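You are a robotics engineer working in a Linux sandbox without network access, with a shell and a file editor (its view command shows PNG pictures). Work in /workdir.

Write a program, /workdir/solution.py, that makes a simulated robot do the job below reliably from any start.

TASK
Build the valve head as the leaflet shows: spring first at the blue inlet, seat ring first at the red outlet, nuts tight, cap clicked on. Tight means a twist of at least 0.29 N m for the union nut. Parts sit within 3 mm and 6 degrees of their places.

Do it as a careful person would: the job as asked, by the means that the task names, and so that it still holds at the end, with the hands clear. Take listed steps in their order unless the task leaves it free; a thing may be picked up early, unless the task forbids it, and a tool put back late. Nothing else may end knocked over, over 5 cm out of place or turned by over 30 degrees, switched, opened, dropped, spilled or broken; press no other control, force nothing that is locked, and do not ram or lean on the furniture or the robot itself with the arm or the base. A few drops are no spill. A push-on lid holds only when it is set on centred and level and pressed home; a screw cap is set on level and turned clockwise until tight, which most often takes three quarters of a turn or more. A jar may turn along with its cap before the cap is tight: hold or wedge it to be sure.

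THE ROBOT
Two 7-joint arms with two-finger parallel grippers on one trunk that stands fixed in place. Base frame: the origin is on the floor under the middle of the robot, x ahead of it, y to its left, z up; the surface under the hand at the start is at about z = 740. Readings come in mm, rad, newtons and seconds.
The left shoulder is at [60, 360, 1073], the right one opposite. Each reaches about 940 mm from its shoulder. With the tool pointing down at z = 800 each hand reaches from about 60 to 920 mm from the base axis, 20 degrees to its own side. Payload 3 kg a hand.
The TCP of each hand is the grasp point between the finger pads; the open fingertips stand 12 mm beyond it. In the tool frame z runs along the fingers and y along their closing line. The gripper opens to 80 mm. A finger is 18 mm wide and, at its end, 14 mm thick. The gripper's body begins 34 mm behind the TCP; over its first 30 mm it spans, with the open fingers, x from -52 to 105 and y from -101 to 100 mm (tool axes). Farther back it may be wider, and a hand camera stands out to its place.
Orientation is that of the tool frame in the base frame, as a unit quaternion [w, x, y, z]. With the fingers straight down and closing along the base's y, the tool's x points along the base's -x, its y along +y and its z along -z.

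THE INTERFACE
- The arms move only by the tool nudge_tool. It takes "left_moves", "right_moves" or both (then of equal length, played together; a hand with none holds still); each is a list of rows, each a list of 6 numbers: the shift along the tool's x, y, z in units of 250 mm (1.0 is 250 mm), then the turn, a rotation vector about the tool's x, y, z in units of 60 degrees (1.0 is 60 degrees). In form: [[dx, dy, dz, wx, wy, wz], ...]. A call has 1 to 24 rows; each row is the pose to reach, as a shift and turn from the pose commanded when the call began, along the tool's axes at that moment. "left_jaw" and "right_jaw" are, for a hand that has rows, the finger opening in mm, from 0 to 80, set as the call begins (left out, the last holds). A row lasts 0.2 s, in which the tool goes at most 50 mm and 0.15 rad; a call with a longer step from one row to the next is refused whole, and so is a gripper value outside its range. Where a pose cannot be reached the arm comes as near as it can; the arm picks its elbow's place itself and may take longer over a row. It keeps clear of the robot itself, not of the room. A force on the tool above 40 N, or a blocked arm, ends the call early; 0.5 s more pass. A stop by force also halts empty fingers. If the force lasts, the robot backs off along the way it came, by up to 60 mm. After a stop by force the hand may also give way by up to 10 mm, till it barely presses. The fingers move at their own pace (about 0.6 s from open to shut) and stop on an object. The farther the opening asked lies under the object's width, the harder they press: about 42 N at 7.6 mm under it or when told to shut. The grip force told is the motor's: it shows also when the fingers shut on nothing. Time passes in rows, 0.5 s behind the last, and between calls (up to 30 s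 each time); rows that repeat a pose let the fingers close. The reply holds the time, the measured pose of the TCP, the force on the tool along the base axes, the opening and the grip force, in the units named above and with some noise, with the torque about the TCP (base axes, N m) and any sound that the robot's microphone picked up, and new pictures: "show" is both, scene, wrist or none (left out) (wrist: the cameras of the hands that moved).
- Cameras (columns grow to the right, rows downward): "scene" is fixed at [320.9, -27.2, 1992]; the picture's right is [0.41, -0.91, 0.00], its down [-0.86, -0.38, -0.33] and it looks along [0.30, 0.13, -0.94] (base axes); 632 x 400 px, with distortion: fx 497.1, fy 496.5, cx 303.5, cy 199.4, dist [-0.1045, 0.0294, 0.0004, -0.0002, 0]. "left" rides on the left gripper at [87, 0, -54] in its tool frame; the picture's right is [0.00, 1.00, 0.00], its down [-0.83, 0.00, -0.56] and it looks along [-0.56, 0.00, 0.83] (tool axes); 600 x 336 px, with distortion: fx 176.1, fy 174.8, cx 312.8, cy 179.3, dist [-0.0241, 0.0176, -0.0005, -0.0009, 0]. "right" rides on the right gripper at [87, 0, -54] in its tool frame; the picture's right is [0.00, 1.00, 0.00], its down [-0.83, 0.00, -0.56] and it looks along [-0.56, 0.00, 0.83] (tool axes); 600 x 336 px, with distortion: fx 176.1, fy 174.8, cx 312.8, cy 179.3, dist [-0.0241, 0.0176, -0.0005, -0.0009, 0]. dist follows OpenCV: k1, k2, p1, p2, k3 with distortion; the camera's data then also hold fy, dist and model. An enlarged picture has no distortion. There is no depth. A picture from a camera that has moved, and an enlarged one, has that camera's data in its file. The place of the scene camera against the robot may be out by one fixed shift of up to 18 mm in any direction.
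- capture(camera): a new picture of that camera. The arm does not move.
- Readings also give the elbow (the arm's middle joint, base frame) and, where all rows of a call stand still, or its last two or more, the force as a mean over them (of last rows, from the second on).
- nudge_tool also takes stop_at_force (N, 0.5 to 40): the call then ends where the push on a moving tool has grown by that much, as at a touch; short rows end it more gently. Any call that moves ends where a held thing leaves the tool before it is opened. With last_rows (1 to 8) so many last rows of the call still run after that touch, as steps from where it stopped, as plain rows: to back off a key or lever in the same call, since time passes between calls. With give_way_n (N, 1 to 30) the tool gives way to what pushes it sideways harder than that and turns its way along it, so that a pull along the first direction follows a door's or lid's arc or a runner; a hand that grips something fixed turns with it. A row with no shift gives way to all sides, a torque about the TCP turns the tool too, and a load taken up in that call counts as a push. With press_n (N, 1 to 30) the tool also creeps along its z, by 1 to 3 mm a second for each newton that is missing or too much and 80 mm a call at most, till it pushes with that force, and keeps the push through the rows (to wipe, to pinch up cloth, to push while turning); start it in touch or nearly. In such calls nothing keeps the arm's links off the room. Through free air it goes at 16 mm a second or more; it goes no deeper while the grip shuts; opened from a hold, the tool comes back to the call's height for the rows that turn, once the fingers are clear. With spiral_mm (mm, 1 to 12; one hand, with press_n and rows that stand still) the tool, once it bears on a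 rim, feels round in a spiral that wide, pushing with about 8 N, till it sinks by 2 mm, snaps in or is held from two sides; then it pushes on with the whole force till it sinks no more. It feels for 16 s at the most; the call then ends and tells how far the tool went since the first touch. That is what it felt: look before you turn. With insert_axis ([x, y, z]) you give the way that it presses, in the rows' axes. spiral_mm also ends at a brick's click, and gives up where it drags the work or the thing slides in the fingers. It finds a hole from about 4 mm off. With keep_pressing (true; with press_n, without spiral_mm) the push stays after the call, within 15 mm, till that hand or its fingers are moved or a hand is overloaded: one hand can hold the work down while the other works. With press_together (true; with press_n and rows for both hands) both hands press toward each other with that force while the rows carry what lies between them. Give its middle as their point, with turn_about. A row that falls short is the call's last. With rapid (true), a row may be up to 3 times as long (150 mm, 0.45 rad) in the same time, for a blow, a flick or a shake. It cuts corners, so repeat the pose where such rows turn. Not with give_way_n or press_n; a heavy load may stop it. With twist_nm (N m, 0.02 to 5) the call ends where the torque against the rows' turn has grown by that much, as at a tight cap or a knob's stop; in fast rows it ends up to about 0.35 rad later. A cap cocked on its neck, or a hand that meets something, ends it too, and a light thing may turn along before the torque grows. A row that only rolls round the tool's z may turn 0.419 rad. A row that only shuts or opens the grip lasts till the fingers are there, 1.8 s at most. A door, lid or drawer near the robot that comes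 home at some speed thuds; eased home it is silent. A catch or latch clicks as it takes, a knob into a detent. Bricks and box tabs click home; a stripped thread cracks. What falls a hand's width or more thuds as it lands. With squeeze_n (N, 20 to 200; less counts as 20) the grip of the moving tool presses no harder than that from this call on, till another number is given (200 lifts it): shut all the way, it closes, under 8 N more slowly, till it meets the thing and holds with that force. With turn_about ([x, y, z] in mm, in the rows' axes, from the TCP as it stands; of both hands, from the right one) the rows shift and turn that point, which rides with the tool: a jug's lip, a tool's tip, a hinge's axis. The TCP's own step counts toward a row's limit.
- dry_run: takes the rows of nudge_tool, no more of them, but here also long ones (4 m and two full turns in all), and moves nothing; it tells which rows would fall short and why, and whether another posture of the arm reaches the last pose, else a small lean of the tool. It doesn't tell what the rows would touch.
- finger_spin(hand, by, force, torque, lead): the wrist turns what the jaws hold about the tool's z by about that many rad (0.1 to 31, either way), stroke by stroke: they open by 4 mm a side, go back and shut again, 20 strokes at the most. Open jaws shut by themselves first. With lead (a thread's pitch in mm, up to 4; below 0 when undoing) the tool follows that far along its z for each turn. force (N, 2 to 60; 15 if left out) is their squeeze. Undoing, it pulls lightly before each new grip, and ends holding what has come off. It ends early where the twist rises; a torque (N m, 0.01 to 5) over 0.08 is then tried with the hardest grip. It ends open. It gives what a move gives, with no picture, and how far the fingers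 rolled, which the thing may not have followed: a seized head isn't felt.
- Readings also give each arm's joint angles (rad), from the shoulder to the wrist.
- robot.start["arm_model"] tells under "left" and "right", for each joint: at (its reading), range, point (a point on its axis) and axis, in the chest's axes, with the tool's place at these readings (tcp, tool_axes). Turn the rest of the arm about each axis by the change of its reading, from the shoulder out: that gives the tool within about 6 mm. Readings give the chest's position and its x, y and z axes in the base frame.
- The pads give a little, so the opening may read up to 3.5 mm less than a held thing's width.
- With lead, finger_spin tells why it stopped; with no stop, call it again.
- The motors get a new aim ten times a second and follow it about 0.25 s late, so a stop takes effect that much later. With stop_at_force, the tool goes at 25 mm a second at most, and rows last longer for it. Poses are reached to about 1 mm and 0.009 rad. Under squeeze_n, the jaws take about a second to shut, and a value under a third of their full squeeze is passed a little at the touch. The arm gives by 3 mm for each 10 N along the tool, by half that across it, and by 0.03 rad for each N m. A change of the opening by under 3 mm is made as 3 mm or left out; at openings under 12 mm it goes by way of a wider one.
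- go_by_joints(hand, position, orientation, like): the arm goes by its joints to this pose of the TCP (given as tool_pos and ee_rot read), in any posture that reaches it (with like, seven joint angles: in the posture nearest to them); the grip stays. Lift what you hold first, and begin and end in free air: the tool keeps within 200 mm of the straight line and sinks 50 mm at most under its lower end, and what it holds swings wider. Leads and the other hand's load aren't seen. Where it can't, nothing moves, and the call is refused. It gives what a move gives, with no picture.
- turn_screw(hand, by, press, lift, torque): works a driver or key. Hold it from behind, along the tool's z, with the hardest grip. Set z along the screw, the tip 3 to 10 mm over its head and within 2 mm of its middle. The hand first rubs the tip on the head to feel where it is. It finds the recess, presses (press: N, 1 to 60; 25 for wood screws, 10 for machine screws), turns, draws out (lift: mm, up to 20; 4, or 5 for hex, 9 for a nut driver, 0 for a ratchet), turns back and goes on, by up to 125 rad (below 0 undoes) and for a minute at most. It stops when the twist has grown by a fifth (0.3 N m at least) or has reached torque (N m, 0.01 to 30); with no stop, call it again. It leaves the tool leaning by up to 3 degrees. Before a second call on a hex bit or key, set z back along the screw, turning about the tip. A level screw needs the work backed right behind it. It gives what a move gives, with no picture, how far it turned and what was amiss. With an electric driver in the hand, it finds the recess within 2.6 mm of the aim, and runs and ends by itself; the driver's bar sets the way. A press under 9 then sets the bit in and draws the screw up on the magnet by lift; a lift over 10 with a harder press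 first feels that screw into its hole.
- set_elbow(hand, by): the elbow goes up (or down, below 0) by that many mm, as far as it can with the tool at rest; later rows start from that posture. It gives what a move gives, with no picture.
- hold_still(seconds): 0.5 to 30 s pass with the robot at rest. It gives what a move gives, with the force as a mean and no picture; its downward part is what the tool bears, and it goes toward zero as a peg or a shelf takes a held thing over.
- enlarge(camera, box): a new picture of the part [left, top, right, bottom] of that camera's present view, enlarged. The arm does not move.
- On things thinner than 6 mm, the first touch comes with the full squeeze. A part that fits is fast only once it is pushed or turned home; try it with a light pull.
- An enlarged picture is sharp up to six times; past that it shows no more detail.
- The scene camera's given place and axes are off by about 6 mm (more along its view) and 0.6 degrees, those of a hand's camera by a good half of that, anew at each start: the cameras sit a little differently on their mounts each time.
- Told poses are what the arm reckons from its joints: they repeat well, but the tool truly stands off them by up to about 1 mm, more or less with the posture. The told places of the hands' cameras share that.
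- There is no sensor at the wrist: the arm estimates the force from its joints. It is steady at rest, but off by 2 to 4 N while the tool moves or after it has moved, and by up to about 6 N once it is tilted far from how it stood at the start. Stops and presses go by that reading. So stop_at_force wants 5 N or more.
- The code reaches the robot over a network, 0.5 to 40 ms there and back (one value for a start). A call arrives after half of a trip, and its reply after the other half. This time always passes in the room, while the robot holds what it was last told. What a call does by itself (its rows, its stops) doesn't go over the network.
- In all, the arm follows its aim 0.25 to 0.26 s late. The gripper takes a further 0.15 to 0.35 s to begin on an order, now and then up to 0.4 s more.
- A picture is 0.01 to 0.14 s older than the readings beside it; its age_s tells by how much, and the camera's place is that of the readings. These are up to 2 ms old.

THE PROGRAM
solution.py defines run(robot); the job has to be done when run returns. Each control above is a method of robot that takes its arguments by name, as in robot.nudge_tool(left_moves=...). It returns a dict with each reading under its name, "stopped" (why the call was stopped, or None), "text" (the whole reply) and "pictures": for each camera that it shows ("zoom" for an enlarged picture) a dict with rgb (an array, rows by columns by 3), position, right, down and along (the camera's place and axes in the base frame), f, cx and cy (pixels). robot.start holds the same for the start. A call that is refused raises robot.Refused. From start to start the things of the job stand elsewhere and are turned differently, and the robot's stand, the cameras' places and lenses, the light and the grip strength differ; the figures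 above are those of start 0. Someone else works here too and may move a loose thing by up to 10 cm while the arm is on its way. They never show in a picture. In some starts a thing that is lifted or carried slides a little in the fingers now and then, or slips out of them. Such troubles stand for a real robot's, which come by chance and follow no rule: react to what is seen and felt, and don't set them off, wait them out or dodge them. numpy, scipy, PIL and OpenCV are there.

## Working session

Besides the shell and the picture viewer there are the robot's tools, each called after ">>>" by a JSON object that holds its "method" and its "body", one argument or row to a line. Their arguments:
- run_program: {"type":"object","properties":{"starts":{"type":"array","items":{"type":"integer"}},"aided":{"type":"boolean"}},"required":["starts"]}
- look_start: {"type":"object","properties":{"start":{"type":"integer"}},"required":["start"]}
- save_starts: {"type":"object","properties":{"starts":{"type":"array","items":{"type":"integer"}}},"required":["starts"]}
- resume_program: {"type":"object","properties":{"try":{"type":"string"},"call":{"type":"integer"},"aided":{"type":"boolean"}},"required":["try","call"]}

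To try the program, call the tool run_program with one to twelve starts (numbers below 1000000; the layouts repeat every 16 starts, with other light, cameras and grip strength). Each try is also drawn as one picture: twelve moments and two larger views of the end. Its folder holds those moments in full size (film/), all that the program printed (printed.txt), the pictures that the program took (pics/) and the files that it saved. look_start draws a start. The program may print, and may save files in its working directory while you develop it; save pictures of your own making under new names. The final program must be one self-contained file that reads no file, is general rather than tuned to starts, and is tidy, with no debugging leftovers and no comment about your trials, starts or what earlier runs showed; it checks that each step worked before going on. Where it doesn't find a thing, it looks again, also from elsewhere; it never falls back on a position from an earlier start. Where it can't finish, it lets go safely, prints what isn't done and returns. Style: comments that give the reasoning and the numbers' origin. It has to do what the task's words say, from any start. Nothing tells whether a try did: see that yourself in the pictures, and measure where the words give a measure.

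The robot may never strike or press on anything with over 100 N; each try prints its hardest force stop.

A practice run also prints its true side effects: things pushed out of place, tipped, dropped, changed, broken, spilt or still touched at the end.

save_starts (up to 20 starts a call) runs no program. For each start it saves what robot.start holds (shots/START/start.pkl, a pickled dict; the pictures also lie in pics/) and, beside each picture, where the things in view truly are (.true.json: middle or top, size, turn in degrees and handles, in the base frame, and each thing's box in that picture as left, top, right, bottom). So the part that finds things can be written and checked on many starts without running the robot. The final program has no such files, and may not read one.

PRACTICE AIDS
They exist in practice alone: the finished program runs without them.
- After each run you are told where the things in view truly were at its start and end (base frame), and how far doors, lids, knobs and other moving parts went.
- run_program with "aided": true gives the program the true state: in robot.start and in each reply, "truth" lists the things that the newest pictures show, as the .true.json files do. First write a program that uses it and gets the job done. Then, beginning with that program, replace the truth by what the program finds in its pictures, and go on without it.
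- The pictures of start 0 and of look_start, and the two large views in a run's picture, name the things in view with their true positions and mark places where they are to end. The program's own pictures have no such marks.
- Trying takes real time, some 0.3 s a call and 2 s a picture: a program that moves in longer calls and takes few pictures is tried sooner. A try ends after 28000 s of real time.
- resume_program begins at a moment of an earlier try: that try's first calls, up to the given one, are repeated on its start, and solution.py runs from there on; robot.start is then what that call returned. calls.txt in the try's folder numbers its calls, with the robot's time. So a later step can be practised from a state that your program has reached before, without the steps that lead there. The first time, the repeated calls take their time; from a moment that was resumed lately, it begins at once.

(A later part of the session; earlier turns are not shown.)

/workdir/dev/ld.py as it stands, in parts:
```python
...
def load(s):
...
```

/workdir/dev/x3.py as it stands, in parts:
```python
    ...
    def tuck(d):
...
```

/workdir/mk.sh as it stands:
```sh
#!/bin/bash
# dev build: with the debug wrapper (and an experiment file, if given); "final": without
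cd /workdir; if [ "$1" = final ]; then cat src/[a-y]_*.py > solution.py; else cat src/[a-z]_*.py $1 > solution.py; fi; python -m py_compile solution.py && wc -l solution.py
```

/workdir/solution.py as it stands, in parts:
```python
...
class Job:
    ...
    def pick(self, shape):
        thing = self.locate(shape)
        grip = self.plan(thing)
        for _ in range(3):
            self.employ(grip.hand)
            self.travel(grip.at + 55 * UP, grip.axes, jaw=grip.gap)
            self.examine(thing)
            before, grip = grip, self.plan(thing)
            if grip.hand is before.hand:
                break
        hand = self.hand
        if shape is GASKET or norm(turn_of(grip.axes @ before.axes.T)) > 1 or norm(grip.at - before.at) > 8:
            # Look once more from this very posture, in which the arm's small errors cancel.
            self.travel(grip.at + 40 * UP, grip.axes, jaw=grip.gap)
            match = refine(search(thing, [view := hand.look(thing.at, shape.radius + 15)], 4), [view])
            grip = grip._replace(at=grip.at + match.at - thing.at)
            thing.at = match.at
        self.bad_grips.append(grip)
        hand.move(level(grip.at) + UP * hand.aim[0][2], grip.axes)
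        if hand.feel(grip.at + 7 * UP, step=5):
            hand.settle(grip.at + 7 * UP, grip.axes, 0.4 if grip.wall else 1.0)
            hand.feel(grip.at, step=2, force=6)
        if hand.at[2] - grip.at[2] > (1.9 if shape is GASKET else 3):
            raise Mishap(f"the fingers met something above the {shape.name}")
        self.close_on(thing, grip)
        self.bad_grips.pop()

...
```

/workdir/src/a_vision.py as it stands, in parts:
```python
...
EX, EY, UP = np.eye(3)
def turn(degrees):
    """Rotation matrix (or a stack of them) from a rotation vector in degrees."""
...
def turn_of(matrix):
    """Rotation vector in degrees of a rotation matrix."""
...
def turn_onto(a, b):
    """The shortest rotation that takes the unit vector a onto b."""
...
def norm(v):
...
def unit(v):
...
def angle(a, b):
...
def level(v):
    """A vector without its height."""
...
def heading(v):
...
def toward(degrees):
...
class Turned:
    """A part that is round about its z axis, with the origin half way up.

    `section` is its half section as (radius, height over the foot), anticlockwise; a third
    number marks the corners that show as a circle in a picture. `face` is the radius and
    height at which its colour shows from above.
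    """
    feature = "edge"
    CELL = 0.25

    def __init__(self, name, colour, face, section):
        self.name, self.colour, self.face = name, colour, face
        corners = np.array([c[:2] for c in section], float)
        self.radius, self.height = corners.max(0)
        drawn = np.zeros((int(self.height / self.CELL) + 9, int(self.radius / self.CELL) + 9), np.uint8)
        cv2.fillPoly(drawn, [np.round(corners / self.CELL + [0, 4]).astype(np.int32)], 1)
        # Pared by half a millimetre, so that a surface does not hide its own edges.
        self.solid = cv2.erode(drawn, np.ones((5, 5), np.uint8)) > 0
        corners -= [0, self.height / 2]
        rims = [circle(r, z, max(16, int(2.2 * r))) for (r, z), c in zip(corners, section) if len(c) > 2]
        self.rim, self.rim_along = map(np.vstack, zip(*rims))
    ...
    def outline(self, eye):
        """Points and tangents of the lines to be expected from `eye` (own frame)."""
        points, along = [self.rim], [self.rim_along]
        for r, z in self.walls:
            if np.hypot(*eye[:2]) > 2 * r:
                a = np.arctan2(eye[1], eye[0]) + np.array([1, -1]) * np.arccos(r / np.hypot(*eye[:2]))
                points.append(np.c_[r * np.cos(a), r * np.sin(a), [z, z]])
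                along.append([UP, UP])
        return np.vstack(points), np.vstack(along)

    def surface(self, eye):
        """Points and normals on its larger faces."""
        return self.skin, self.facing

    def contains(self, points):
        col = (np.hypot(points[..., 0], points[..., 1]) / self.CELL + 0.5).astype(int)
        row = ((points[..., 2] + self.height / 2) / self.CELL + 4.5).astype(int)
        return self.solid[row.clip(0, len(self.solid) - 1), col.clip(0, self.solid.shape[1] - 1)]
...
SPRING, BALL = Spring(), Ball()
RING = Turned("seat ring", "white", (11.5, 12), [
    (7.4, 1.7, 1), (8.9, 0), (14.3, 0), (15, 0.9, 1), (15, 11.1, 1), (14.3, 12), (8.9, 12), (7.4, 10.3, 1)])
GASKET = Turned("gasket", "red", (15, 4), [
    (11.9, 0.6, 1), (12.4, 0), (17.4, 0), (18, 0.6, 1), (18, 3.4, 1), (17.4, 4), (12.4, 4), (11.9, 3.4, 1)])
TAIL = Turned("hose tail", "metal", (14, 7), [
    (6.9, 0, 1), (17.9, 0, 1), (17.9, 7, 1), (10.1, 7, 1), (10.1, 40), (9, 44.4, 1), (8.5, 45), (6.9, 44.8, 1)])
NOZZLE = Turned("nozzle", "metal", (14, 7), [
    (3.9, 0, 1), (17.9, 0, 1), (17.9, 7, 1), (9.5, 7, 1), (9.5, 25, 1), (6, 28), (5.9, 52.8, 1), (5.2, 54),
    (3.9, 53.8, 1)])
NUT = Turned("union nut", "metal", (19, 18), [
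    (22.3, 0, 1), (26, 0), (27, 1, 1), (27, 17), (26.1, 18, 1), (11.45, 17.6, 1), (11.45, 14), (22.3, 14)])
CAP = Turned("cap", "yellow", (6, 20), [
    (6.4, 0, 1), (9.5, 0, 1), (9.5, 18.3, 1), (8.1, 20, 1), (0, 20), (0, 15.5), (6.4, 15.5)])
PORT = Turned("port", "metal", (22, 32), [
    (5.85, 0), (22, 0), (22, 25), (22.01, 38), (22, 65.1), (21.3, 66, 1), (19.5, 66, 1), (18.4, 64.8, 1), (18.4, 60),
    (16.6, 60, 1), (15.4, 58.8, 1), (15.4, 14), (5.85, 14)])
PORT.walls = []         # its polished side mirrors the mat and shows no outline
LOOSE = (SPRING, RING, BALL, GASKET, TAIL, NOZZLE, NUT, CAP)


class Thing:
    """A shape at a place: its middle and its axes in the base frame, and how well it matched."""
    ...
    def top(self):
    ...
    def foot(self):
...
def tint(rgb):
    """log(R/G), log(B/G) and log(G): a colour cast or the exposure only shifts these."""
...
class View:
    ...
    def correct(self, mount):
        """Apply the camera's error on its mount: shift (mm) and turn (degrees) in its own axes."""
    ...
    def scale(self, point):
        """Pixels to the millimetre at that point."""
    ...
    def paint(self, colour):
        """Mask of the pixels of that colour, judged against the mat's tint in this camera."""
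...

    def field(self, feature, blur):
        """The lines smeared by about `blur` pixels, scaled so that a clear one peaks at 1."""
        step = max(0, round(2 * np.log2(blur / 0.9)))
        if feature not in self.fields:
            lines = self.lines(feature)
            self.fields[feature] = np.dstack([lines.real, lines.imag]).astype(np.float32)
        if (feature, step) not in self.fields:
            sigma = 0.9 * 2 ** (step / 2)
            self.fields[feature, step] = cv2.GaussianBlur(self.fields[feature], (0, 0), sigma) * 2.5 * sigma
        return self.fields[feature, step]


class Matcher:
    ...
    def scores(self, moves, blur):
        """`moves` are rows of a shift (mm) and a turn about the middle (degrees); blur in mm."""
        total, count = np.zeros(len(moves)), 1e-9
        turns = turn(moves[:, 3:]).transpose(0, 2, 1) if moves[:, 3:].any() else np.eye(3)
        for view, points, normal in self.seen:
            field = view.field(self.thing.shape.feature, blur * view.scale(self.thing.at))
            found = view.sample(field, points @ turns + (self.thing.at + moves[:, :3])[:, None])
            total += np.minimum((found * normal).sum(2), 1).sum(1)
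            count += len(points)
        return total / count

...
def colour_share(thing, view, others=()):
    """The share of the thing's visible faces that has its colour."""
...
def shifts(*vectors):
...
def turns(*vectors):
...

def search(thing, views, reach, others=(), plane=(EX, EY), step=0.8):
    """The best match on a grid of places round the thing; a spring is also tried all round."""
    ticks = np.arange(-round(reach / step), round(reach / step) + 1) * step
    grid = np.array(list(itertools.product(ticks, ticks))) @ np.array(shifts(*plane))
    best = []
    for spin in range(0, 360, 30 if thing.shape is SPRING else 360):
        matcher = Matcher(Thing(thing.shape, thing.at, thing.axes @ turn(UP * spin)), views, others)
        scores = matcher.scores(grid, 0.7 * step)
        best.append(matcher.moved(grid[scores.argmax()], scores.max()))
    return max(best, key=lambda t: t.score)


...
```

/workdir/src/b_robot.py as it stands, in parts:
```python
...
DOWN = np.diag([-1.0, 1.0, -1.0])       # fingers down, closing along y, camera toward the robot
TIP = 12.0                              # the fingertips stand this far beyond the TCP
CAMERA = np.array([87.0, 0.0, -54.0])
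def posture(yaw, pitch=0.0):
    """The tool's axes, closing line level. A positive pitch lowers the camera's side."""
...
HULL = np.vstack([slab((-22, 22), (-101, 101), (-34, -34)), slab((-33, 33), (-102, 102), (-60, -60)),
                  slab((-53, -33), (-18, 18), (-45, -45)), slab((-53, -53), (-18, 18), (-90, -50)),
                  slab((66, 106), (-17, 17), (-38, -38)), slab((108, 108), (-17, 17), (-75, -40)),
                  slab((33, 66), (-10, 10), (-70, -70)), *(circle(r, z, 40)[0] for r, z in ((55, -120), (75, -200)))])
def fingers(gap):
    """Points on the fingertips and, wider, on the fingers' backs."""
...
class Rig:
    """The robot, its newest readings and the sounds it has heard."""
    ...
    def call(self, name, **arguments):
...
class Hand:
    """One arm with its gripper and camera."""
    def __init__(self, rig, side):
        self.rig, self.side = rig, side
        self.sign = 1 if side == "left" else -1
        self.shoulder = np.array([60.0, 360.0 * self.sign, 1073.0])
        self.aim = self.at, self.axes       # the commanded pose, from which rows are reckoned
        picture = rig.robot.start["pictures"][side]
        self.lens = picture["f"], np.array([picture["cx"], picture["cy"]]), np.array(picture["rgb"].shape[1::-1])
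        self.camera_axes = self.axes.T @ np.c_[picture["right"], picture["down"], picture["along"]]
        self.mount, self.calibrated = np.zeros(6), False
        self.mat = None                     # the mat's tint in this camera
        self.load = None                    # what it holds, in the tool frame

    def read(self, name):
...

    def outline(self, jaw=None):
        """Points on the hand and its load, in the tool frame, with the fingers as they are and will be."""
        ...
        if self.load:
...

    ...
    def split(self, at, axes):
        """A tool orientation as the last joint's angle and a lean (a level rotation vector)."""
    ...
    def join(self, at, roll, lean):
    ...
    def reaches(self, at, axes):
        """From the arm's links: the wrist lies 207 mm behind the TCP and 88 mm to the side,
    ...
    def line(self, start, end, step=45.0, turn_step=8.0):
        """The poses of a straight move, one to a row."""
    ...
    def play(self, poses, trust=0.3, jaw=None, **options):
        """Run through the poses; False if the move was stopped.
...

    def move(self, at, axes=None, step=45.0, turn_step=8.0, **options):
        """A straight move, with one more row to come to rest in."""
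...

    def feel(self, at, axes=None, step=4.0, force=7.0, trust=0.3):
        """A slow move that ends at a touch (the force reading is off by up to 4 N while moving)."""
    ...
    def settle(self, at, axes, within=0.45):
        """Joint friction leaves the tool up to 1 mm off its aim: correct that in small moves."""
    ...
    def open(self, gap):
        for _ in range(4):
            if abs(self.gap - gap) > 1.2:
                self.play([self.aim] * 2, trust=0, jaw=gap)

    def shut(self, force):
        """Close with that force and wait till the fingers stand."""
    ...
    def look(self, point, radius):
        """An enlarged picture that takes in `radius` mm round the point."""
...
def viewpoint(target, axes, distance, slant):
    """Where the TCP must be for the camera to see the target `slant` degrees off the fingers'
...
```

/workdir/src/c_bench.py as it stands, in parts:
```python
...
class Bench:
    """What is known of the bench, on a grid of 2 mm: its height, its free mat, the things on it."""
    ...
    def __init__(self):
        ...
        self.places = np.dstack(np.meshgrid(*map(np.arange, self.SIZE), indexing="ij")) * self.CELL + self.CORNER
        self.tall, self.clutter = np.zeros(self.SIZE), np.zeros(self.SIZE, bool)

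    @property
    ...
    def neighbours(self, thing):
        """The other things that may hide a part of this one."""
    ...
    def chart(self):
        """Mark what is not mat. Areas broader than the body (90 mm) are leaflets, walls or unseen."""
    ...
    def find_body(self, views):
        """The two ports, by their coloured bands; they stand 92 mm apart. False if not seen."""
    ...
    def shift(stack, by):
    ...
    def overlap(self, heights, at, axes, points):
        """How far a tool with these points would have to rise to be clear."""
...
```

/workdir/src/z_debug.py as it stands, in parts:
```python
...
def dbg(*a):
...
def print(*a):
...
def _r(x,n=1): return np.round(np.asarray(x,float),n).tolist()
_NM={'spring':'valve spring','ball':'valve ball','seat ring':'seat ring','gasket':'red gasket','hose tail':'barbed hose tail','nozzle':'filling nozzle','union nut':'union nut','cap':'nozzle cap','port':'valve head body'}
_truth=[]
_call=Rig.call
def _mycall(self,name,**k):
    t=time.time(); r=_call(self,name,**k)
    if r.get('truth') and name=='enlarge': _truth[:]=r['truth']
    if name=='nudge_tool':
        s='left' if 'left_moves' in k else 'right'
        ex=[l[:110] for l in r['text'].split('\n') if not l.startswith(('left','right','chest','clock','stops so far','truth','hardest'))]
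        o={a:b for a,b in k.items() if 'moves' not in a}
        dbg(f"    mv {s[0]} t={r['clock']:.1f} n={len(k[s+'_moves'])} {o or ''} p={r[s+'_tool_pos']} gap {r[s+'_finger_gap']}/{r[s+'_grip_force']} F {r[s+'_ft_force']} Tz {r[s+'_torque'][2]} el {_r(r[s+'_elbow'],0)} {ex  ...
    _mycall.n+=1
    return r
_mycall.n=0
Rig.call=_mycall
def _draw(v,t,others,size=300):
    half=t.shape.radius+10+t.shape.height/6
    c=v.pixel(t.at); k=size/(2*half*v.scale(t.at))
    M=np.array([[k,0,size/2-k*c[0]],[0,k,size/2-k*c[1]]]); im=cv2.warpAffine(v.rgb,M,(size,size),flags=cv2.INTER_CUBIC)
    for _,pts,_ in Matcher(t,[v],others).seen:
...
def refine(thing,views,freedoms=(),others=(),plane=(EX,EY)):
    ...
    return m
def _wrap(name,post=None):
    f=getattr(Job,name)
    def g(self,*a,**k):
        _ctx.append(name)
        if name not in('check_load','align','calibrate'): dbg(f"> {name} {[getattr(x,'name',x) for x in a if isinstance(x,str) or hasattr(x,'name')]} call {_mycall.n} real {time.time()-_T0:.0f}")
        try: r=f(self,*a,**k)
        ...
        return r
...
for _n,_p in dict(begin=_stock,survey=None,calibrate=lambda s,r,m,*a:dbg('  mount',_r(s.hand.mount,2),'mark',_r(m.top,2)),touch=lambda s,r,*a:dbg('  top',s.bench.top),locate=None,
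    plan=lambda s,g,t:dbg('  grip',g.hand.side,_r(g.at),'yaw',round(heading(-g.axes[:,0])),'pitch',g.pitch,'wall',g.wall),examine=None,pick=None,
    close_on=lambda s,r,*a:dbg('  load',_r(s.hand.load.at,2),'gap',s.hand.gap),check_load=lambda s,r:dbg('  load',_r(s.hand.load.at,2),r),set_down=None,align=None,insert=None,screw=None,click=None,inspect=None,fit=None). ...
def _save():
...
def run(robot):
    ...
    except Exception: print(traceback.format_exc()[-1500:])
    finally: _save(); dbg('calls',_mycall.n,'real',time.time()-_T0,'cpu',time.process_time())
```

```bash
cd /workdir && cp -r src src_v1 && python - <<'E'
p='src/a_vision.py'; s=open(p).read()
s=s.replace('''    height at which its colour shows from above.
    """
    feature = "edge"
    CELL = 0.25

    def __init__(self, name, colour, face, section):
        self.name, self.colour, self.face = name, colour, face
''','''    height at which its colour shows from above. `narrowed` scales it along its y.
    """
    feature = "edge"
    CELL = 0.25

    def __init__(self, name, colour, face, section, narrowed=1.0):
        self.name, self.colour, self.face, self.section = name, colour, face, section
        self.scale = np.array([1, narrowed, 1])
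''')
s=s.replace('''        return np.vstack(points), np.vstack(along)

    def surface(self, eye):
        """Points and normals on its larger faces."""
        return self.skin, self.facing

    def contains(self, points):
        col = (np.hypot(points[..., 0], points[..., 1]) / self.CELL + 0.5).astype(int)
''','''        return np.vstack(points) * self.scale, np.vstack(along) * self.scale

    def surface(self, eye):
        """Points and normals on its larger faces."""
        return self.skin * self.scale, self.facing

    def contains(self, points):
        col = (np.hypot(points[..., 0], points[..., 1] / self.scale[1]) / self.CELL + 0.5).astype(int)
''')
s=s.replace('''TAIL = Turned(''','''OVAL = Turned("gasket", "red", GASKET.face, GASKET.section, narrowed=25 / 36)     # as the fingers squash it
TAIL = Turned(''',1)
s=s.replace('''LOOSE = (SPRING, RING, BALL, GASKET, TAIL, NOZZLE, NUT, CAP)
''','')
s=s.replace('''    def field(self, feature, blur):
        """The lines smeared by about `blur` pixels, scaled so that a clear one peaks at 1."""
        step = max(0, round(2 * np.log2(blur / 0.9)))
        if feature not in self.fields:
            lines = self.lines(feature)
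            self.fields[feature] = np.dstack([lines.real, lines.imag]).astype(np.float32)
        if (feature, step) not in self.fields:
            sigma = 0.9 * 2 ** (step / 2)
            self.fields[feature, step] = cv2.GaussianBlur(self.fields[feature], (0, 0), sigma) * 2.5 * sigma
        return self.fields[feature, step]
''','''    def field(self, shape, blur):
        """The lines smeared by about `blur` pixels, scaled so that a clear one peaks at 1.

        For a part of a vivid colour, only the lines that touch this colour count."""
        vivid = shape.colour if shape.colour in ("red", "yellow") else None
        step = max(0, round(2 * np.log2(blur / 0.9)))
        key = shape.feature, vivid, step
        if shape.feature not in self.fields:
            lines = self.lines(shape.feature)
            self.fields[shape.feature] = np.dstack([lines.real, lines.imag]).astype(np.float32)
        if key not in self.fields:
            lines, sigma = self.fields[shape.feature], 0.9 * 2 ** (step / 2)
            if vivid:
                lines = lines * cv2.dilate(self.paint(vivid), np.ones((7, 7)))[..., None]
            self.fields[key] = cv2.GaussianBlur(lines, (0, 0), sigma) * 2.5 * sigma
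        return self.fields[key]
''')
s=s.replace("field = view.field(self.thing.shape.feature, blur","field = view.field(self.thing.shape, blur")
s=s.replace('''def search(thing, views, reach, others=(), plane=(EX, EY), step=0.8):
    """The best match on a grid of places round the thing; a spring is also tried all round."""
    ticks = np.arange(-round(reach / step), round(reach / step) + 1) * step
    grid = np.array(list(itertools.product(ticks, ticks))) @ np.array(shifts(*plane))
    best = []
    for spin in range(0, 360, 30 if thing.shape is SPRING else 360):
''','''def search(thing, views, reach, others=(), plane=(EX, EY), step=0.8, spun=True):
    """The best match on a grid of places round the thing. A spring that may have been spun
    about its axis is also tried all round."""
    ticks = np.arange(-round(reach / step), round(reach / step) + 1) * step
    grid = np.array(list(itertools.product(ticks, ticks))) @ np.array(shifts(*plane))
    best = []
    for spin in range(0, 360, 30 if thing.shape is SPRING and spun else 360):
''')
open(p,'w').write(s)

p='src/b_robot.py'; s=open(p).read()
s=s.replace('''        self.load = None                    # what it holds, in the tool frame
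''','''        self.load, self.load_gap = None, 0  # what it holds, in the tool frame, and at which opening
''')
s=s.replace('''    def outline(self, jaw=None):''','''    @held.setter
    def held(self, thing):
        self.load = Thing(thing.shape, (thing.at - self.at) @ self.axes, self.axes.T @ thing.axes, thing.score)

    def outline(self, jaw=None):''')
s=s.replace('''    def move(self, at, axes=None,''','''    def tuck(self, slack):
        """Swing the elbow in if it has strayed by more than `slack` degrees of the first joint.

        Rolling the tool lets the elbow drift sideways, and a wall stands some 70 mm from it.
        The first joint is held up to 10 degrees off the wrist's bearing, to the side that
        brings the elbow inward: that changes with the lean of the upper arm (second joint).
        """
        joints = np.degrees(self.read("joint angles"))
        bearing = -self.sign * heading(self.at - 207 * self.axes[:, 2] - self.shoulder)
        error = bearing + np.clip(joints[1] / 3, -10, 10) - joints[0]
        if abs(error) > slack:
            like = joints + error * np.array([1, 0, -1.1, 0, joints[1] / 45, 0, -abs(joints[1]) / 80])
            self.rig.call("go_by_joints", hand=self.side, position=self.aim[0].tolist(), like=np.radians(like).tolist(),
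                          orientation=np.roll(Rotation.from_matrix(self.aim[1]).as_quat(), 1).tolist())

    def sweep(self, way):
        """Follow the corners of a way through free air, minding the elbow, the more so far out."""
        poses = [pose for leg in zip([self.aim, *way], way) for pose in self.line(*leg, 35, 8)]
        for first in range(0, len(poses), 9):
            part = poses[first:first + 9]
            self.tuck(6 if max(self.sign * at[1] for at, _ in part) > 150 else 20)
            if not self.play(part):
                return False
        return True

    def move(self, at, axes=None,''')
s=s.replace('''        for _ in range(4):
            if abs(self.gap - gap) > 1.2:
                self.play([self.aim] * 2, trust=0, jaw=gap)
''','''        for _ in range(3):
            if abs(self.gap - gap) > 3:     # the gripper makes no smaller change
                self.play([self.aim] * 2, trust=0, jaw=gap)
''')
open(p,'w').write(s)

p='src/c_bench.py'; s=open(p).read()
s=s.replace('''        self.tall, self.clutter = np.zeros(self.SIZE), np.zeros(self.SIZE, bool)
''','''        self.tall = np.zeros(self.SIZE)             # the height of leaflets and walls
        self.clutter = np.zeros(self.SIZE, bool)    # where something else lies on the mat
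        self.edge = np.zeros(self.SIZE, bool)       # before the bench's front edge
''')
open(p,'w').write(s)
E
cat > src/d_job.py <<'E'


# ---------------------------------------------------------------- the job

# The leaflet's steps, each with the height of the fitted part's middle over the bench (the port's
# floor and the parts' heights added up). The outlet's nut goes on before the inlet's.
Step = collections.namedtuple("Step", "shape colour height")
STEPS = [Step(*step) for step in (
    (SPRING, "blue", 24.5), (RING, "red", 20), (BALL, "blue", 41), (BALL, "red", 33), (RING, "blue", 53),
    (SPRING, "red", 49), (GASKET, "blue", 62), (GASKET, "red", 62), (TAIL, "blue", 86.5), (NOZZLE, "red", 91),
    (NUT, "red", 67), (NUT, "blue", 67), (CAP, "red", 113))]

# tips: the fingertips' height over the part's foot; width: what the gripper reads on it; sink: how
# far the foot goes into the port (the cap: over the nozzle) before it is let go. The fingers
# can't follow into a port, so small parts are held high up and sunk till the tips reach the rim.
# A gasket is squashed to 25 mm to get a hold on it, and springs back as it drops into its recess.
Hold = collections.namedtuple("Hold", "tips width sink")
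HOLDS = {SPRING: Hold(11, 28.5, 10), RING: Hold(8, 28.5, 8), BALL: Hold(7, 20.5, 7), GASKET: Hold(0.3, 25, 0),
         TAIL: Hold(22, 19.8, 3), NOZZLE: Hold(14, 18.2, 3), NUT: Hold(11, 53, 2.5), CAP: Hold(6, 18.2, 12)}

Grip = collections.namedtuple("Grip", "hand at axes gap pitch")


class Mishap(Exception):
    """Something went amiss that another attempt may mend."""


class Job:
    def __init__(self, robot):
        self.rig, self.bench = Rig(robot), Bench()
        self.hands = Hand(self.rig, "left"), Hand(self.rig, "right")
        self.hand = None            # the one at work; the other is parked
        self.main = self.hands[0]   # the one that reaches both ports
        self.steps = list(STEPS)    # those still to do
        self.ready = False          # whether the load sits in the fingers as the port needs it
        self.bad_grips = []         # those that have failed in this step
        self.clearance = 10         # kept under the hand and its load on the way

    # ------------------------------------------------------------ getting about

    def use(self, hand):
        """Park the other arm beside the trunk, and bring this one over the bench."""
        if hand is not self.hand:
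            self.park(self.hands[hand is self.hands[0]])
            self.hand = hand
            hand.sweep([(self.lookout(hand), DOWN)] * 2)
            if hand.mat is None:
                view = hand.look(level(hand.at) + UP * self.bench.top, 150)
                hand.mat = np.median(tint(view.rgb)[..., :2], axis=(0, 1))

    def lookout(self, hand):
        """A place over the near half of the bench, higher than anything that stands there."""
        return np.array([520.0, 160.0 * hand.sign, self.bench.top + 280])

    def park(self, hand):
        if hand is self.hand:
            self.travel(self.lookout(hand), DOWN)
        hand.sweep([(np.array([400.0, 340.0 * hand.sign, self.bench.top + 300]), DOWN)])

    def travel(self, at, axes, jaw=None):
        """Go there with room to spare all round, ending higher if need be.

        A load is carried as low as the bench allows, so that it hasn't far to fall should it
        slip. Where the hand would swing into a leaflet or a wall, it draws back before it turns.
        """
        hand, heights = self.hand, self.bench.heights(12)
        outline, start, end = hand.outline(jaw), hand.aim, (at, axes)
        back = [(p + 130 * unit(level(self.lookout(hand) - p)), r) for p, r in (start, end)]
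        best = None
        for route in ([start, end], [start, back[0], end], [start, back[1], end], [start, *back, end]):
            poses = [start] + [pose for leg in zip(route, route[1:]) for pose in hand.line(*leg, 20, 7)]
            floor = np.array([p[2] + self.clearance + self.bench.overlap(heights, p, r, outline) for p, r in poses])
            cost = max(floor.max(), start[0][2], at[2], self.bench.top + 165) + 10 * len(route)
            if best is None or cost < best[0]:
                best = cost, poses, floor
        _, poses, floor = best
        last = max(at[2], floor[-1])
        floor = ndimage.maximum_filter1d(floor, 3)
        floor[[0, -1]] = np.maximum(floor[[0, -1]], [start[0][2], last])
        if hand.load:
            floor = ndimage.grey_closing(floor, 7, mode="nearest")
        else:
            floor = np.maximum(floor, [p[2] for p, _ in poses])
            floor = np.minimum(np.maximum.accumulate(floor), np.maximum.accumulate(floor[::-1])[::-1])
        way = [(level(p) + UP * z, r) for (p, r), z in zip(poses, floor)]
        # The arm lags by a quarter of a second; repeated poses keep it from cutting the corners.
        arrived = ((floor[0] < start[0][2] + 2 or hand.move(*way[0], step=25))
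                   and hand.sweep([*way[1:], way[-1], *[(level(at) + UP * last, axes)] * 2]))
        self.check_grip()
        if not arrived:
            self.clearance += 30
            raise Mishap("the arm was stopped on its way")
        if jaw is not None:
            hand.open(jaw)

    def view(self, target, axes, distance, slant, radius):
        self.travel(viewpoint(target, axes, distance, slant), axes)
        return self.hand.look(target, radius)

    # ------------------------------------------------------------ getting to know the bench

    def survey(self):
        """Overlapping pictures of all that this arm can reach, the last row leaning to see farther."""
        views = []
        for row, (x, pitch) in enumerate(((440, 0), (570, 0), (700, 0), (810, 22))):
            for y in (360, 160, -30)[::(-1) ** row]:
                target = np.array([x, y * self.hand.sign, self.bench.top])
                views.append(self.view(target, posture(0, pitch), 346, 15, 150))
        self.bench.surveys[self.hand] = views
        self.bench.chart()
        return views

    def take_stock(self, views):
        self.bench.take_stock(views, [step.shape for step in self.steps])

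    def begin(self):
        """Find the body, calibrate the camera on it, touch it for its height, and list the parts."""
        bench = self.bench
        for hand in self.hands:
            self.use(hand)
            views = self.survey()
            if bench.find_body(views):
                break
        else:
            raise Mishap("the valve body is nowhere to be seen")
        port, sights = self.sight_port()
        self.calibrate(port, sights, 4.0)
        self.touch(port)
        self.calibrate(port, sights, 0.15)
        for view in views:
            view.correct(hand.mount)
        bench.chart()
        bench.find_body(views)
        self.take_stock(views)
        self.main = next((hand for hand in self.hands if all(
            hand.reaches(stack[0].at + 45 * UP, posture(0)) for stack in bench.stacks.values())), hand)

    def landmark(self, stack):
        """What shows best where a port is: its rim, or the nut that covers that."""
        return next((thing for thing in stack if thing.shape is NUT), stack[0])

    def sight_port(self):
        """Pictures of the nearer port from all sides, from near and far, and with the tool leaning."""
        hand = self.hand
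        mark = min(map(self.landmark, self.bench.stacks.values()), key=lambda thing: norm(thing.at - hand.shoulder))
        sights = []
        for yaw, pitch, distance, slant in ((0, 0, 230, 20), (0, 0, 130, 8), (70, 0, 140, 35), (0, 20, 150, 25),
                                            (0, -20, 150, 42), (-70, 0, 140, 35), (0, 0, 140, 35)):
            axes = posture(heading(mark.at - hand.shoulder) + yaw, pitch)
            if hand.reaches(viewpoint(mark.top, axes, distance, slant), axes):
                sights.append(self.view(mark.top, axes, distance, slant, 42))
        return mark, sights

    def calibrate(self, mark, sights, height_doubt):
        """Find the camera's error on its mount that makes all the sights agree on the mark's top."""
        hand = self.hand
        for _ in range(2):
            seen = []
            for view in sights:
                view.correct(hand.mount)
                others, ray = self.bench.neighbours(mark), unit(mark.top - view.eye)
                match = refine(search(mark, [view], 14, others), [view], shifts(4 * ray), others)
                if match.score > 0.45:
                    seen.append((view, (match.top - view.eye) @ view.axes))
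            if len(seen) < 4:
                raise Mishap("the port doesn't show well enough to calibrate the camera")

            def errors(x):
                # Doubts: the mount as told; a sight 0.25 mm across the ray and 1 mm along it.
                errors = [x[:3] / 3.5, x[3:6] / 0.35, [(x[8] - mark.top[2]) / height_doubt]]
                for view, own in seen:
                    view.correct(x[:6])
                    error = (x[6:] - view.eye) @ view.axes - own
                    errors.append((error - 0.75 * (error @ unit(own)) * unit(own)) / 0.25)
                return np.concatenate(errors)

            x = least_squares(errors, np.r_[hand.mount, mark.top], loss="soft_l1", f_scale=2).x
            hand.mount, hand.calibrated = x[:6], True
            stack = next(stack for stack in self.bench.stacks.values() if mark in stack)
            self.bench.shift(stack, (x[6:] - mark.top) * [1, 1, height_doubt > 1])

    def touch(self, port):
        """Set both fingertips on the port's rim: a picture tells heights less well than that."""
        hand, axes = self.hand, self.hand.aim[1]
        self.travel(port.top + UP * (TIP + 10), axes, jaw=27)
        if hand.feel(port.top + UP * (TIP - 8), step=1.5, force=6):
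            raise Mishap("the fingertips found no rim on the port")
        self.bench.top = hand.at[2] - TIP - PORT.height
        for stack in self.bench.stacks.values():
            stack[0].at[2] = self.bench.top + PORT.height / 2

    def employ(self, hand):
        """Take up work with that hand, calibrating its camera the first time."""
        self.use(hand)
        if not hand.calibrated:
            self.calibrate(*self.sight_port(), 0.15)

    def locate(self, shape):
        """The nearest part of that shape; if none is listed, look again, then with the other arm."""
        for hand in (None, *self.hands):
            if hand:
                self.employ(hand)
                self.take_stock(self.survey())
            listed = [thing for thing in self.bench.loose if thing.shape is shape]
            if listed:
                return min(listed, key=lambda thing: norm(thing.at - self.hand.at))
        raise Mishap(f"no {shape.name} is to be seen")

    def forget(self, shape):
        """Strike the parts of that shape off the list, so that the bench is surveyed again."""
        self.bench.loose = [thing for thing in self.bench.loose if thing.shape is not shape]

    # ------------------------------------------------------------ picking up

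    def grip_at(self, hand, thing, yaw, pitch):
        shape, axes = thing.shape, posture(yaw, pitch)
        tip = thing.at + UP * (HOLDS[shape].tips - shape.height / 2)
        gap = HOLDS[shape].width + 22
        if shape is GASKET:
            # Only the lower corner of a leaning fingertip gets down beside so thin a part,
            # and it has to reach the lower side of a gasket that leans.
            tip += 9 * abs(axes[2, 0]) * UP + np.sign(pitch) * max(0, 0.4 * (abs(pitch) - 8)) * toward(yaw)
            tip -= max(0, shape.radius * abs(thing.axis @ axes[:, 1]) - 0.5) * UP
        return Grip(hand, tip - TIP * axes[:, 2], axes, gap, pitch)

    def plan(self, thing):
        """The best grip: within reach, with room round the hand, and if it can be, ready to insert."""
        bench = self.bench
        solid = [bench.heights(margin, 0, thing) for margin in (2, 6, 10, 16)]
        unknown = bench.heights(6, 70, thing)
        options = []
        for hand, pitch, yaw in itertools.product(
                self.hands, (0, 10, -10, 15, -15, 20, -20, 25, -25, 32, -32), range(-180, 180, 10)):
            grip = self.grip_at(hand, thing, yaw, pitch)
            if hand.reaches(grip.at, grip.axes) and hand.reaches(grip.at + 70 * UP, grip.axes):
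                cost = 8 * (pitch != 0 or hand is not self.main) + 0.2 * abs(pitch) + 6 * (hand is not self.main)
                cost += 0.012 * norm(turn_of(grip.axes @ hand.axes.T)) + 0.006 * abs(hand.split(grip.at, grip.axes)[0])
                cost += 6 * sum(norm(turn_of(grip.axes @ bad.axes.T)) < 25 for bad in self.bad_grips)
                cost += 45 * max(0, abs(thing.axis @ grip.axes[:, 1]) - 0.03)   # close along a level line of it
                options.append((cost, grip))
        best = np.inf, None
        for cost, grip in sorted(options, key=lambda option: option[0]):
            if cost >= best[0]:
                break
            outline = np.vstack([HULL, fingers(grip.gap)]) - UP
            met = [bench.overlap(heights, grip.at, grip.axes, outline) > 0 for heights in (*solid, unknown)]
            eye = grip.at + 55 * UP + grip.axes @ CAMERA
            hidden = bench.overlap(solid[1], thing.at, np.eye(3), np.linspace(0, eye - thing.at, 30)) > 0
            cost += np.dot(met, (np.inf if met[0] else 0, 12, 4, 2, 3)) + 5 * hidden
            best = min(best, (cost, grip), key=lambda option: option[0])
        if best[1] is None:
            raise Mishap(f"there is no room to take the {thing.shape.name}")
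        return best[1]

    def examine(self, thing):
        """Look at a loose part from close by and put its place right."""
        hand, shape, others = self.hand, thing.shape, self.bench.neighbours(thing)
        views = [hand.look(thing.at, shape.radius + 22)]
        if shape is GASKET:
            # It may lean on the rack, at a height that only a second look from the side can tell.
            leans = [0 * UP] + [18 * toward(a) for a in range(0, 360, 60)]
            match = max((search(Thing(shape, thing.at, turn(lean)), views, 12, others) for lean in leans),
                        key=lambda thing: thing.score)
            freedoms = shifts(4 * unit(match.at - views[0].eye)) + turns(6 * EX, 6 * EY)
            match = refine(match, views, freedoms, others)
            if match.score > 0.45:
                at, axes = hand.aim
                self.travel(at - 30 * unit(level(at - hand.shoulder)),
                            turn(UP * hand.sign * (50 if hand.split(at, axes)[0] < -40 else -50)) @ axes)
                views.append(hand.look(match.at, shape.radius + 22))
                match = refine(match, views, freedoms, others)
            if match.foot[2] < self.bench.top + 2:
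                match = refine(Thing(shape, level(match.at) + UP * (self.bench.top + shape.height / 2)), views)
        else:
            match = refine(search(thing, views, 14, others), views, (), others)
        if match.score < 0.45 or colour_share(match, views[0], others) < 0.4:
            self.forget(shape)
            raise Mishap(f"the {shape.name} is no longer where it was")
        thing.at, thing.axes = match.at, match.axes

    def pick(self, shape):
        thing = self.locate(shape)
        grip = self.plan(thing)
        for _ in range(3):
            self.employ(grip.hand)
            self.travel(grip.at + 55 * UP, grip.axes, jaw=grip.gap)
            self.examine(thing)
            before, grip = grip, self.plan(thing)
            if grip.hand is before.hand:
                break
        hand = self.hand
        if shape is GASKET or norm(turn_of(grip.axes @ before.axes.T)) > 1 or norm(grip.at - before.at) > 8:
            # Look once more from this very posture, in which the arm's small errors cancel.
            self.travel(grip.at + 40 * UP, grip.axes, jaw=grip.gap)
            view = hand.look(thing.at, shape.radius + 15)
            match = refine(search(thing, [view], 4), [view])
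            grip = grip._replace(at=grip.at + match.at - thing.at)
            thing.at, thing.axes = match.at, match.axes
        self.bad_grips.append(grip)
        hand.move(level(grip.at) + UP * hand.aim[0][2], grip.axes)
        if hand.feel(grip.at + 7 * UP, step=5):
            hand.settle(grip.at + 7 * UP, grip.axes, 1.0)
            hand.feel(grip.at, step=2, force=6)
        if hand.at[2] - grip.at[2] > (1.9 if shape is GASKET else 3):
            raise Mishap(f"the fingers met something above the {shape.name}")
        self.close_on(thing, grip)
        self.bad_grips.pop()

    def close_on(self, thing, grip):
        """Shut the fingers, and note how the part sits in them while its height is still known."""
        hand, shape, others = self.hand, thing.shape, self.bench.neighbours(thing)
        if shape is GASKET:
            hand.open(HOLDS[shape].width)
        else:
            hand.shut(20)
        if abs(hand.gap - HOLDS[shape].width) > 2.2 or hand.read("grip_force") < 1:
            hand.open(grip.gap)
            raise Mishap(f"the fingers did not close on the {shape.name} as they should")
        self.bench.loose.remove(thing)
        # The fingers centre it and square it up along their closing line.
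        y = hand.axes[:, 1]
        at, axis = thing.at + y * ((hand.at - thing.at) @ y), unit(thing.axis - y * (thing.axis @ y))
        view = hand.look(at, shape.radius + 12)
        if shape is GASKET:
            held, freedoms = Thing(OVAL, at, np.c_[np.cross(y, axis), y, axis]), turns(5 * y)
        else:
            held, freedoms = Thing(shape, at, turn_onto(thing.axis, axis) @ thing.axes), ()
        hand.held = refine(search(held, [view], 3, others), [view], freedoms, others)
        hand.load_gap = hand.gap
        self.ready = hand is self.main and grip.pitch == 0 and hand.held.tilt < 6

    def check_grip(self):
        hand = self.hand
        if hand.load and (hand.gap < hand.load_gap - 2.5 or hand.read("grip_force") < 0.8):
            hand.load = None
            self.forget(self.steps[0].shape)
            raise Mishap(f"the {self.steps[0].shape.name} slipped out of the fingers")

    def check_load(self):
        """See how the part sits in the fingers now. One picture can't tell a slide along the
        fingers from one across them, so a part that has slid is no longer ready for the port."""
        hand, held = self.hand, self.hand.held
        view = hand.look(held.at, held.shape.radius + 14)
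        y = hand.axes[:, 1]
        plane = unit(np.cross(y, held.at - view.eye)), 0.3 * y
        freedoms = turns(5 * y) * (held.shape is not BALL)
        match = refine(search(held, [view], 7, plane=plane, spun=False), [view], freedoms, plane=plane)
        hand.held = match
        lean = angle(match.axis, -hand.axes[:, 2]) - 5 * (held.shape in (SPRING, OVAL))     # these show it less well
        if abs((match.at - held.at) @ plane[0]) > 0.9 or lean > 3.5:
            self.ready = False

    def set_down(self):
        """Stand the load upright on free mat, where the main hand can take it from straight above."""
        hand, bench, shape = self.hand, self.bench, self.steps[0].shape
        self.travel(hand.aim[0] + 15 * UP, hand.aim[1])
        self.check_load()
        upright = turn_onto(hand.held.axis, UP) @ hand.axes
        room = ndimage.distance_transform_edt((bench.heights(0) <= bench.top + 1) & ~bench.edge) * bench.CELL
        ports = np.mean([stack[0].at for stack in bench.stacks.values()], axis=0)
        # Nearer is better, but not at the cost of room for the fingers and, by the ports, the hand.
        costs = (bench.distance(hand.at) + 6 * np.maximum(55 - room, 0) + 6 * np.maximum(140 - bench.distance(ports), 0)
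                 + 1e4 * ((bench.distance(self.main.shoulder) > 740) | (room < 30)))
        heights, outline = bench.heights(8, 0), np.vstack([HULL, fingers(60)])
        for _ in range(60):
            spot = np.r_[bench.places.reshape(-1, 2)[costs.argmin()], bench.top + shape.height / 2]
            costs[bench.distance(spot) < 20] = np.inf
            for yaw in sorted(range(-170, 181, 10), key=abs):
                axes = turn(UP * yaw) @ upright
                at = spot - axes @ hand.load.at
                if hand.reaches(at, axes) and bench.overlap(heights, at, axes, outline) < 4:
                    self.travel(at + 12 * UP, axes)
                    hand.feel(at - 0.5 * UP, step=3, force=6)
                    self.release()
                    bench.loose.append(Thing(shape, spot))
                    return
        raise Mishap("there is no free place on the mat")

    def release(self):
        hand = self.hand
        gap = 46 if hand.load.shape is OVAL else hand.gap + 9
        hand.load = None
        hand.open(gap)
        hand.move(hand.aim[0] + 14 * UP, step=5)

    # ------------------------------------------------------------ fitting

    def window(self, colour):
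        """The yaws, clockwise, at which the gripper's bar stays 30 degrees clear of the other port:
        if they are within reach, those with the camera on the side away from it."""
        port, other = (self.bench.stacks[c][0].at for c in sorted(self.bench.stacks, key=lambda c: c != colour))
        return max(([yaw for yaw in heading(other - port) + flip + np.arange(60, -61, -10)
                     if self.main.reaches(port + 50 * UP, posture(yaw))] for flip in (0, 180)),
                   key=lambda yaws: min(len(yaws), 11))

    def align(self, colour):
        """Put the port's place right from a picture, and return the point where the next part enters."""
        stack = self.bench.stacks[colour]
        mark = self.landmark(stack)
        view = self.hand.look(mark.top, 45)
        others = self.bench.neighbours(mark) + [self.hand.held] * bool(self.hand.load)
        match = refine(search(mark, [view], 14, others), [view], (), others)
        if match.score < 0.45:
            self.bench.find_body(self.survey())
            raise Mishap(f"the {colour} port is no longer where it was")
        self.bench.shift(stack, match.at - mark.at)
        if not (self.hand.load and self.hand.load.shape is CAP):
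            return stack[0].top
        nozzle = next(thing for thing in stack if thing.shape is NOZZLE)
        return refine(nozzle, [view], turns(EX, EY), [mark, self.hand.held]).top

    def insert(self, shape, colour):
        """Sink the load into the port; it is let go only if it went in."""
        hand, stack, yaws = self.hand, self.bench.stacks[colour], self.window(colour)
        axes = posture(yaws[0] if shape is NUT else yaws[len(yaws) // 2])
        highest = max(thing.top[2] for thing in stack)

        def tcp(foot):
            return foot - axes @ hand.load.foot

        def check():
            self.check_grip()
            self.check_load()
            if not self.ready:
                raise Mishap(f"the {shape.name} has slid in the fingers")

        self.travel(tcp(level(stack[0].at) + UP * max(stack[0].top[2] + 42, highest + 22)), axes)
        check()
        mouth = self.align(colour)
        above = tcp(level(mouth) + UP * (highest + 3))
        goal = tcp(mouth - UP * HOLDS[shape].sink)
        goal[2] = max(goal[2], stack[0].top[2] + TIP + 0.3)
        hand.move(level(above) + UP * hand.aim[0][2], axes)
        if hand.feel(above, step=5):
            hand.settle(above, axes)
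            check()
            if shape is NUT and hand.feel(tcp(mouth + 3 * UP), step=3):
                hand.settle(tcp(mouth + 3 * UP), axes)
            # A chamfer may stop the first push while it draws the part to the middle.
            for _ in range(2):
                if hand.at[2] - goal[2] > 0.8:
                    hand.feel(level(hand.aim[0]) + UP * goal[2], step=2, force=6, trust=0)
        self.check_grip()
        if hand.at[2] - goal[2] > max(1.5, 0.3 * HOLDS[shape].sink):
            raise Mishap(f"the {shape.name} did not go into the {colour} port")
        self.release()

    def screw(self, colour):
        """Run the nut down in strokes, then tighten it in small steps with the twist read at rest.

        The thread (2 mm pitch) runs freely for three turns, and the twist then grows by about
        0.045 N m a degree. The reading is off by up to 0.2 N m, so when it shows the nut tight,
        6 degrees more make sure of that. Bearing down keeps the body from turning along.
        """
        hand, yaws, turned, slowly = self.hand, self.window(colour), 0.0, False
        # Any lower, and the gripper's bar would stand on the nozzle.
        at = self.bench.stacks[colour][0].top + UP * 19.6
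        self.travel(at + 40 * UP, posture(yaws[0]), jaw=64)
        hand.feel(at)
        while turned < 5.5 * 360:
            yaw = yaws[0]
            hand.move(at, posture(yaw), jaw=64)
            hand.settle(at, posture(yaw), 0.6)
            hand.shut(60)
            if abs(hand.gap - HOLDS[NUT].width) > 2.5:
                raise Mishap(f"the fingers did not close on the {colour} nut")
            middle, tight = hand.aim[0], False
            while yaw > yaws[-1] + 1 and not tight:
                slowly |= turned + yaw - yaws[-1] > 2.75 * 360
                step = 10 if slowly else yaw - yaws[-1]
                yaw, turned = yaw - step, turned + step
                if slowly:
                    hand.move(middle - 4 * UP, posture(yaw), turn_step=3, trust=0)
                    if hand.read("torque")[2] > 0.35:
                        hand.move(middle - 4 * UP, posture(yaw - 6), turn_step=2, trust=0)
                        yaw, tight = yaw - 6, hand.read("torque")[2] > 0.35
                elif not hand.move(middle - UP * step / 180, posture(yaw), trust=0, twist_nm=0.5):
                    slowly = True
                    break
            hand.move(hand.at, hand.axes, trust=0)      # ease off before the fingers open
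            hand.open(64)
            if tight:
                hand.move(at + 40 * UP, step=10)
                return
        raise Mishap(f"the {colour} nut does not get tight")

    def click(self, cap):
        """Press the cap home with the shut fingertips; it takes about 11 N, and the arm gives 0.4 mm a newton."""
        hand, axes = self.hand, self.hand.aim[1]
        self.travel(cap.top + UP * (TIP + 12), axes)
        hand.shut(20)
        hand.feel(cap.top + UP * (TIP - 3), step=2, force=6)
        at = hand.at
        for depth in (7, 10, 13):
            if "snap" not in self.rig.heard:
                hand.move(at - UP * depth, step=1.5, trust=0)
        hand.move(at + UP * 15, step=4, trust=0)
        if "snap" not in self.rig.heard:
            raise Mishap("the cap did not click")

    def due(self, step):
        """The part where the leaflet wants it."""
        return Thing(step.shape, level(self.bench.stacks[step.colour][0].at) + UP * (self.bench.top + step.height))

    def inspect(self, step, raised=0.0):
        """The part as a picture shows it at its place, or `raised` over that."""
        stack, due, yaws = self.bench.stacks[step.colour], self.due(step), self.window(step.colour)
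        due.at += raised * UP
        inside = due.top[2] < stack[0].top[2] - 4
        poses = [(posture(yaws[len(yaws) // 2] + turned), 125, 4 if inside else 30)
                 for turned in (0, 45, -45, 90, -90, 180)]
        target = stack[0].top if inside else due.at
        pose = next((p for p in poses if self.hand.reaches(viewpoint(target, *p), p[0])), poses[0])
        view = self.view(target, *pose, 38)
        freedoms = shifts(2 * unit(due.at - view.eye)) + turns(3 * EX, 3 * EY) * (step.shape is not BALL)
        return refine(search(due, [view], 4, stack), [view], freedoms, stack)

    def fit(self, step):
        """One step of the leaflet, with fresh attempts for as long as they may help."""
        shape, colour, _ = step
        self.bad_grips, self.rig.heard, self.clearance = [], "", 10
        for _ in range(12):
            try:
                if not self.hand.load:
                    self.pick(shape)
                if not self.ready:
                    self.set_down()
                    continue
                self.insert(shape, colour)
                break
            except Mishap as mishap:
                print(f"{mishap}; trying again")
        else:
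            raise Mishap(f"the {shape.name} could not be brought to the {colour} port")
        stack = self.bench.stacks[colour]
        if shape is NUT:
            self.inspect(step, 6)
            self.screw(colour)
        if shape is CAP:
            self.click(self.due(step))
        self.inspect(step)
        stack.append(self.due(step))

    def run(self):
        try:
            self.begin()
            while self.steps:
                self.fit(self.steps[0])
                self.steps.pop(0)
        except Mishap as mishap:
            print(f"Giving up: {mishap}.")
        self.park(self.hand)
        print("Not done:" if self.steps else "The valve head is built.",
              ", ".join(f"{shape.name} at the {colour} port" for shape, colour, _ in self.steps))


def run(robot):
    Job(robot).run()
E
python - <<'E'
p='/workdir/src/z_debug.py'; s=open(p).read()
s=s.replace("'pitch',g.pitch,'wall',g.wall)","'pitch',g.pitch)")
s=s.replace("check_load=lambda s,r:dbg('  load',_r(s.hand.load.at,2),r)","check_load=lambda s,r:dbg('  load',_r(s.hand.load.at,2),s.ready)")
s=s.replace("{[getattr(x,'name',x) for x in a if isinstance(x,str) or hasattr(x,'name')]}","{[_nm(x) for x in a if _nm(x)]}")
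s=s.replace("def _wrap(name,post=None):","def _nm(x): return x if isinstance(x,str) else f'{x.shape.name} {x.colour}' if isinstance(x,Step) else getattr(x,'name',None)\ndef _wrap(name,post=None):")
s=s.replace("""    if r.get('truth') and name=='enlarge': _truth[:]=r['truth']
""","""    if r.get('truth') and name=='enlarge':
        _truth[:]=r['truth']
        for t in _truth:
            k=t.get('id') or t.get('key') or t['name']
            if not _seen: dbg('TRUTH KEYS',t)
            old=_seen.get(k)
            if old is not None and norm(np.array(t['centre'])-old)>8 and k!=t['name']: dbg('  MOVED',k,old.tolist(),'->',t['centre'],'tilt',t.get('tilt'))
            _seen[k]=np.array(t['centre'])
    if name=='go_by_joints':
        s=k['hand']; ex=[l[:110] for l in r['text'].split('\\n') if not l.startswith(('left','right','chest','clock','stops so far','truth','hardest'))]
        dbg(f"    mv tuck t={r['clock']:.1f} p={r[s+'_tool_pos']} el {_r(r[s+'_elbow'],0)} {ex or ''}")
    if 'left_elbow' in r: _elb[0]=max(_elb[0],r['left_elbow'][1])
""")
s=s.replace("_truth=[]\n","_truth=[]; _seen={}; _elb=[0]\n")
s=s.replace("dbg('calls',_mycall.n,","dbg('elbow max',_elb[0],'calls',_mycall.n,")
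open(p,'w').write(s)
E
./mk.sh
```

```text
1397 solution.py
```

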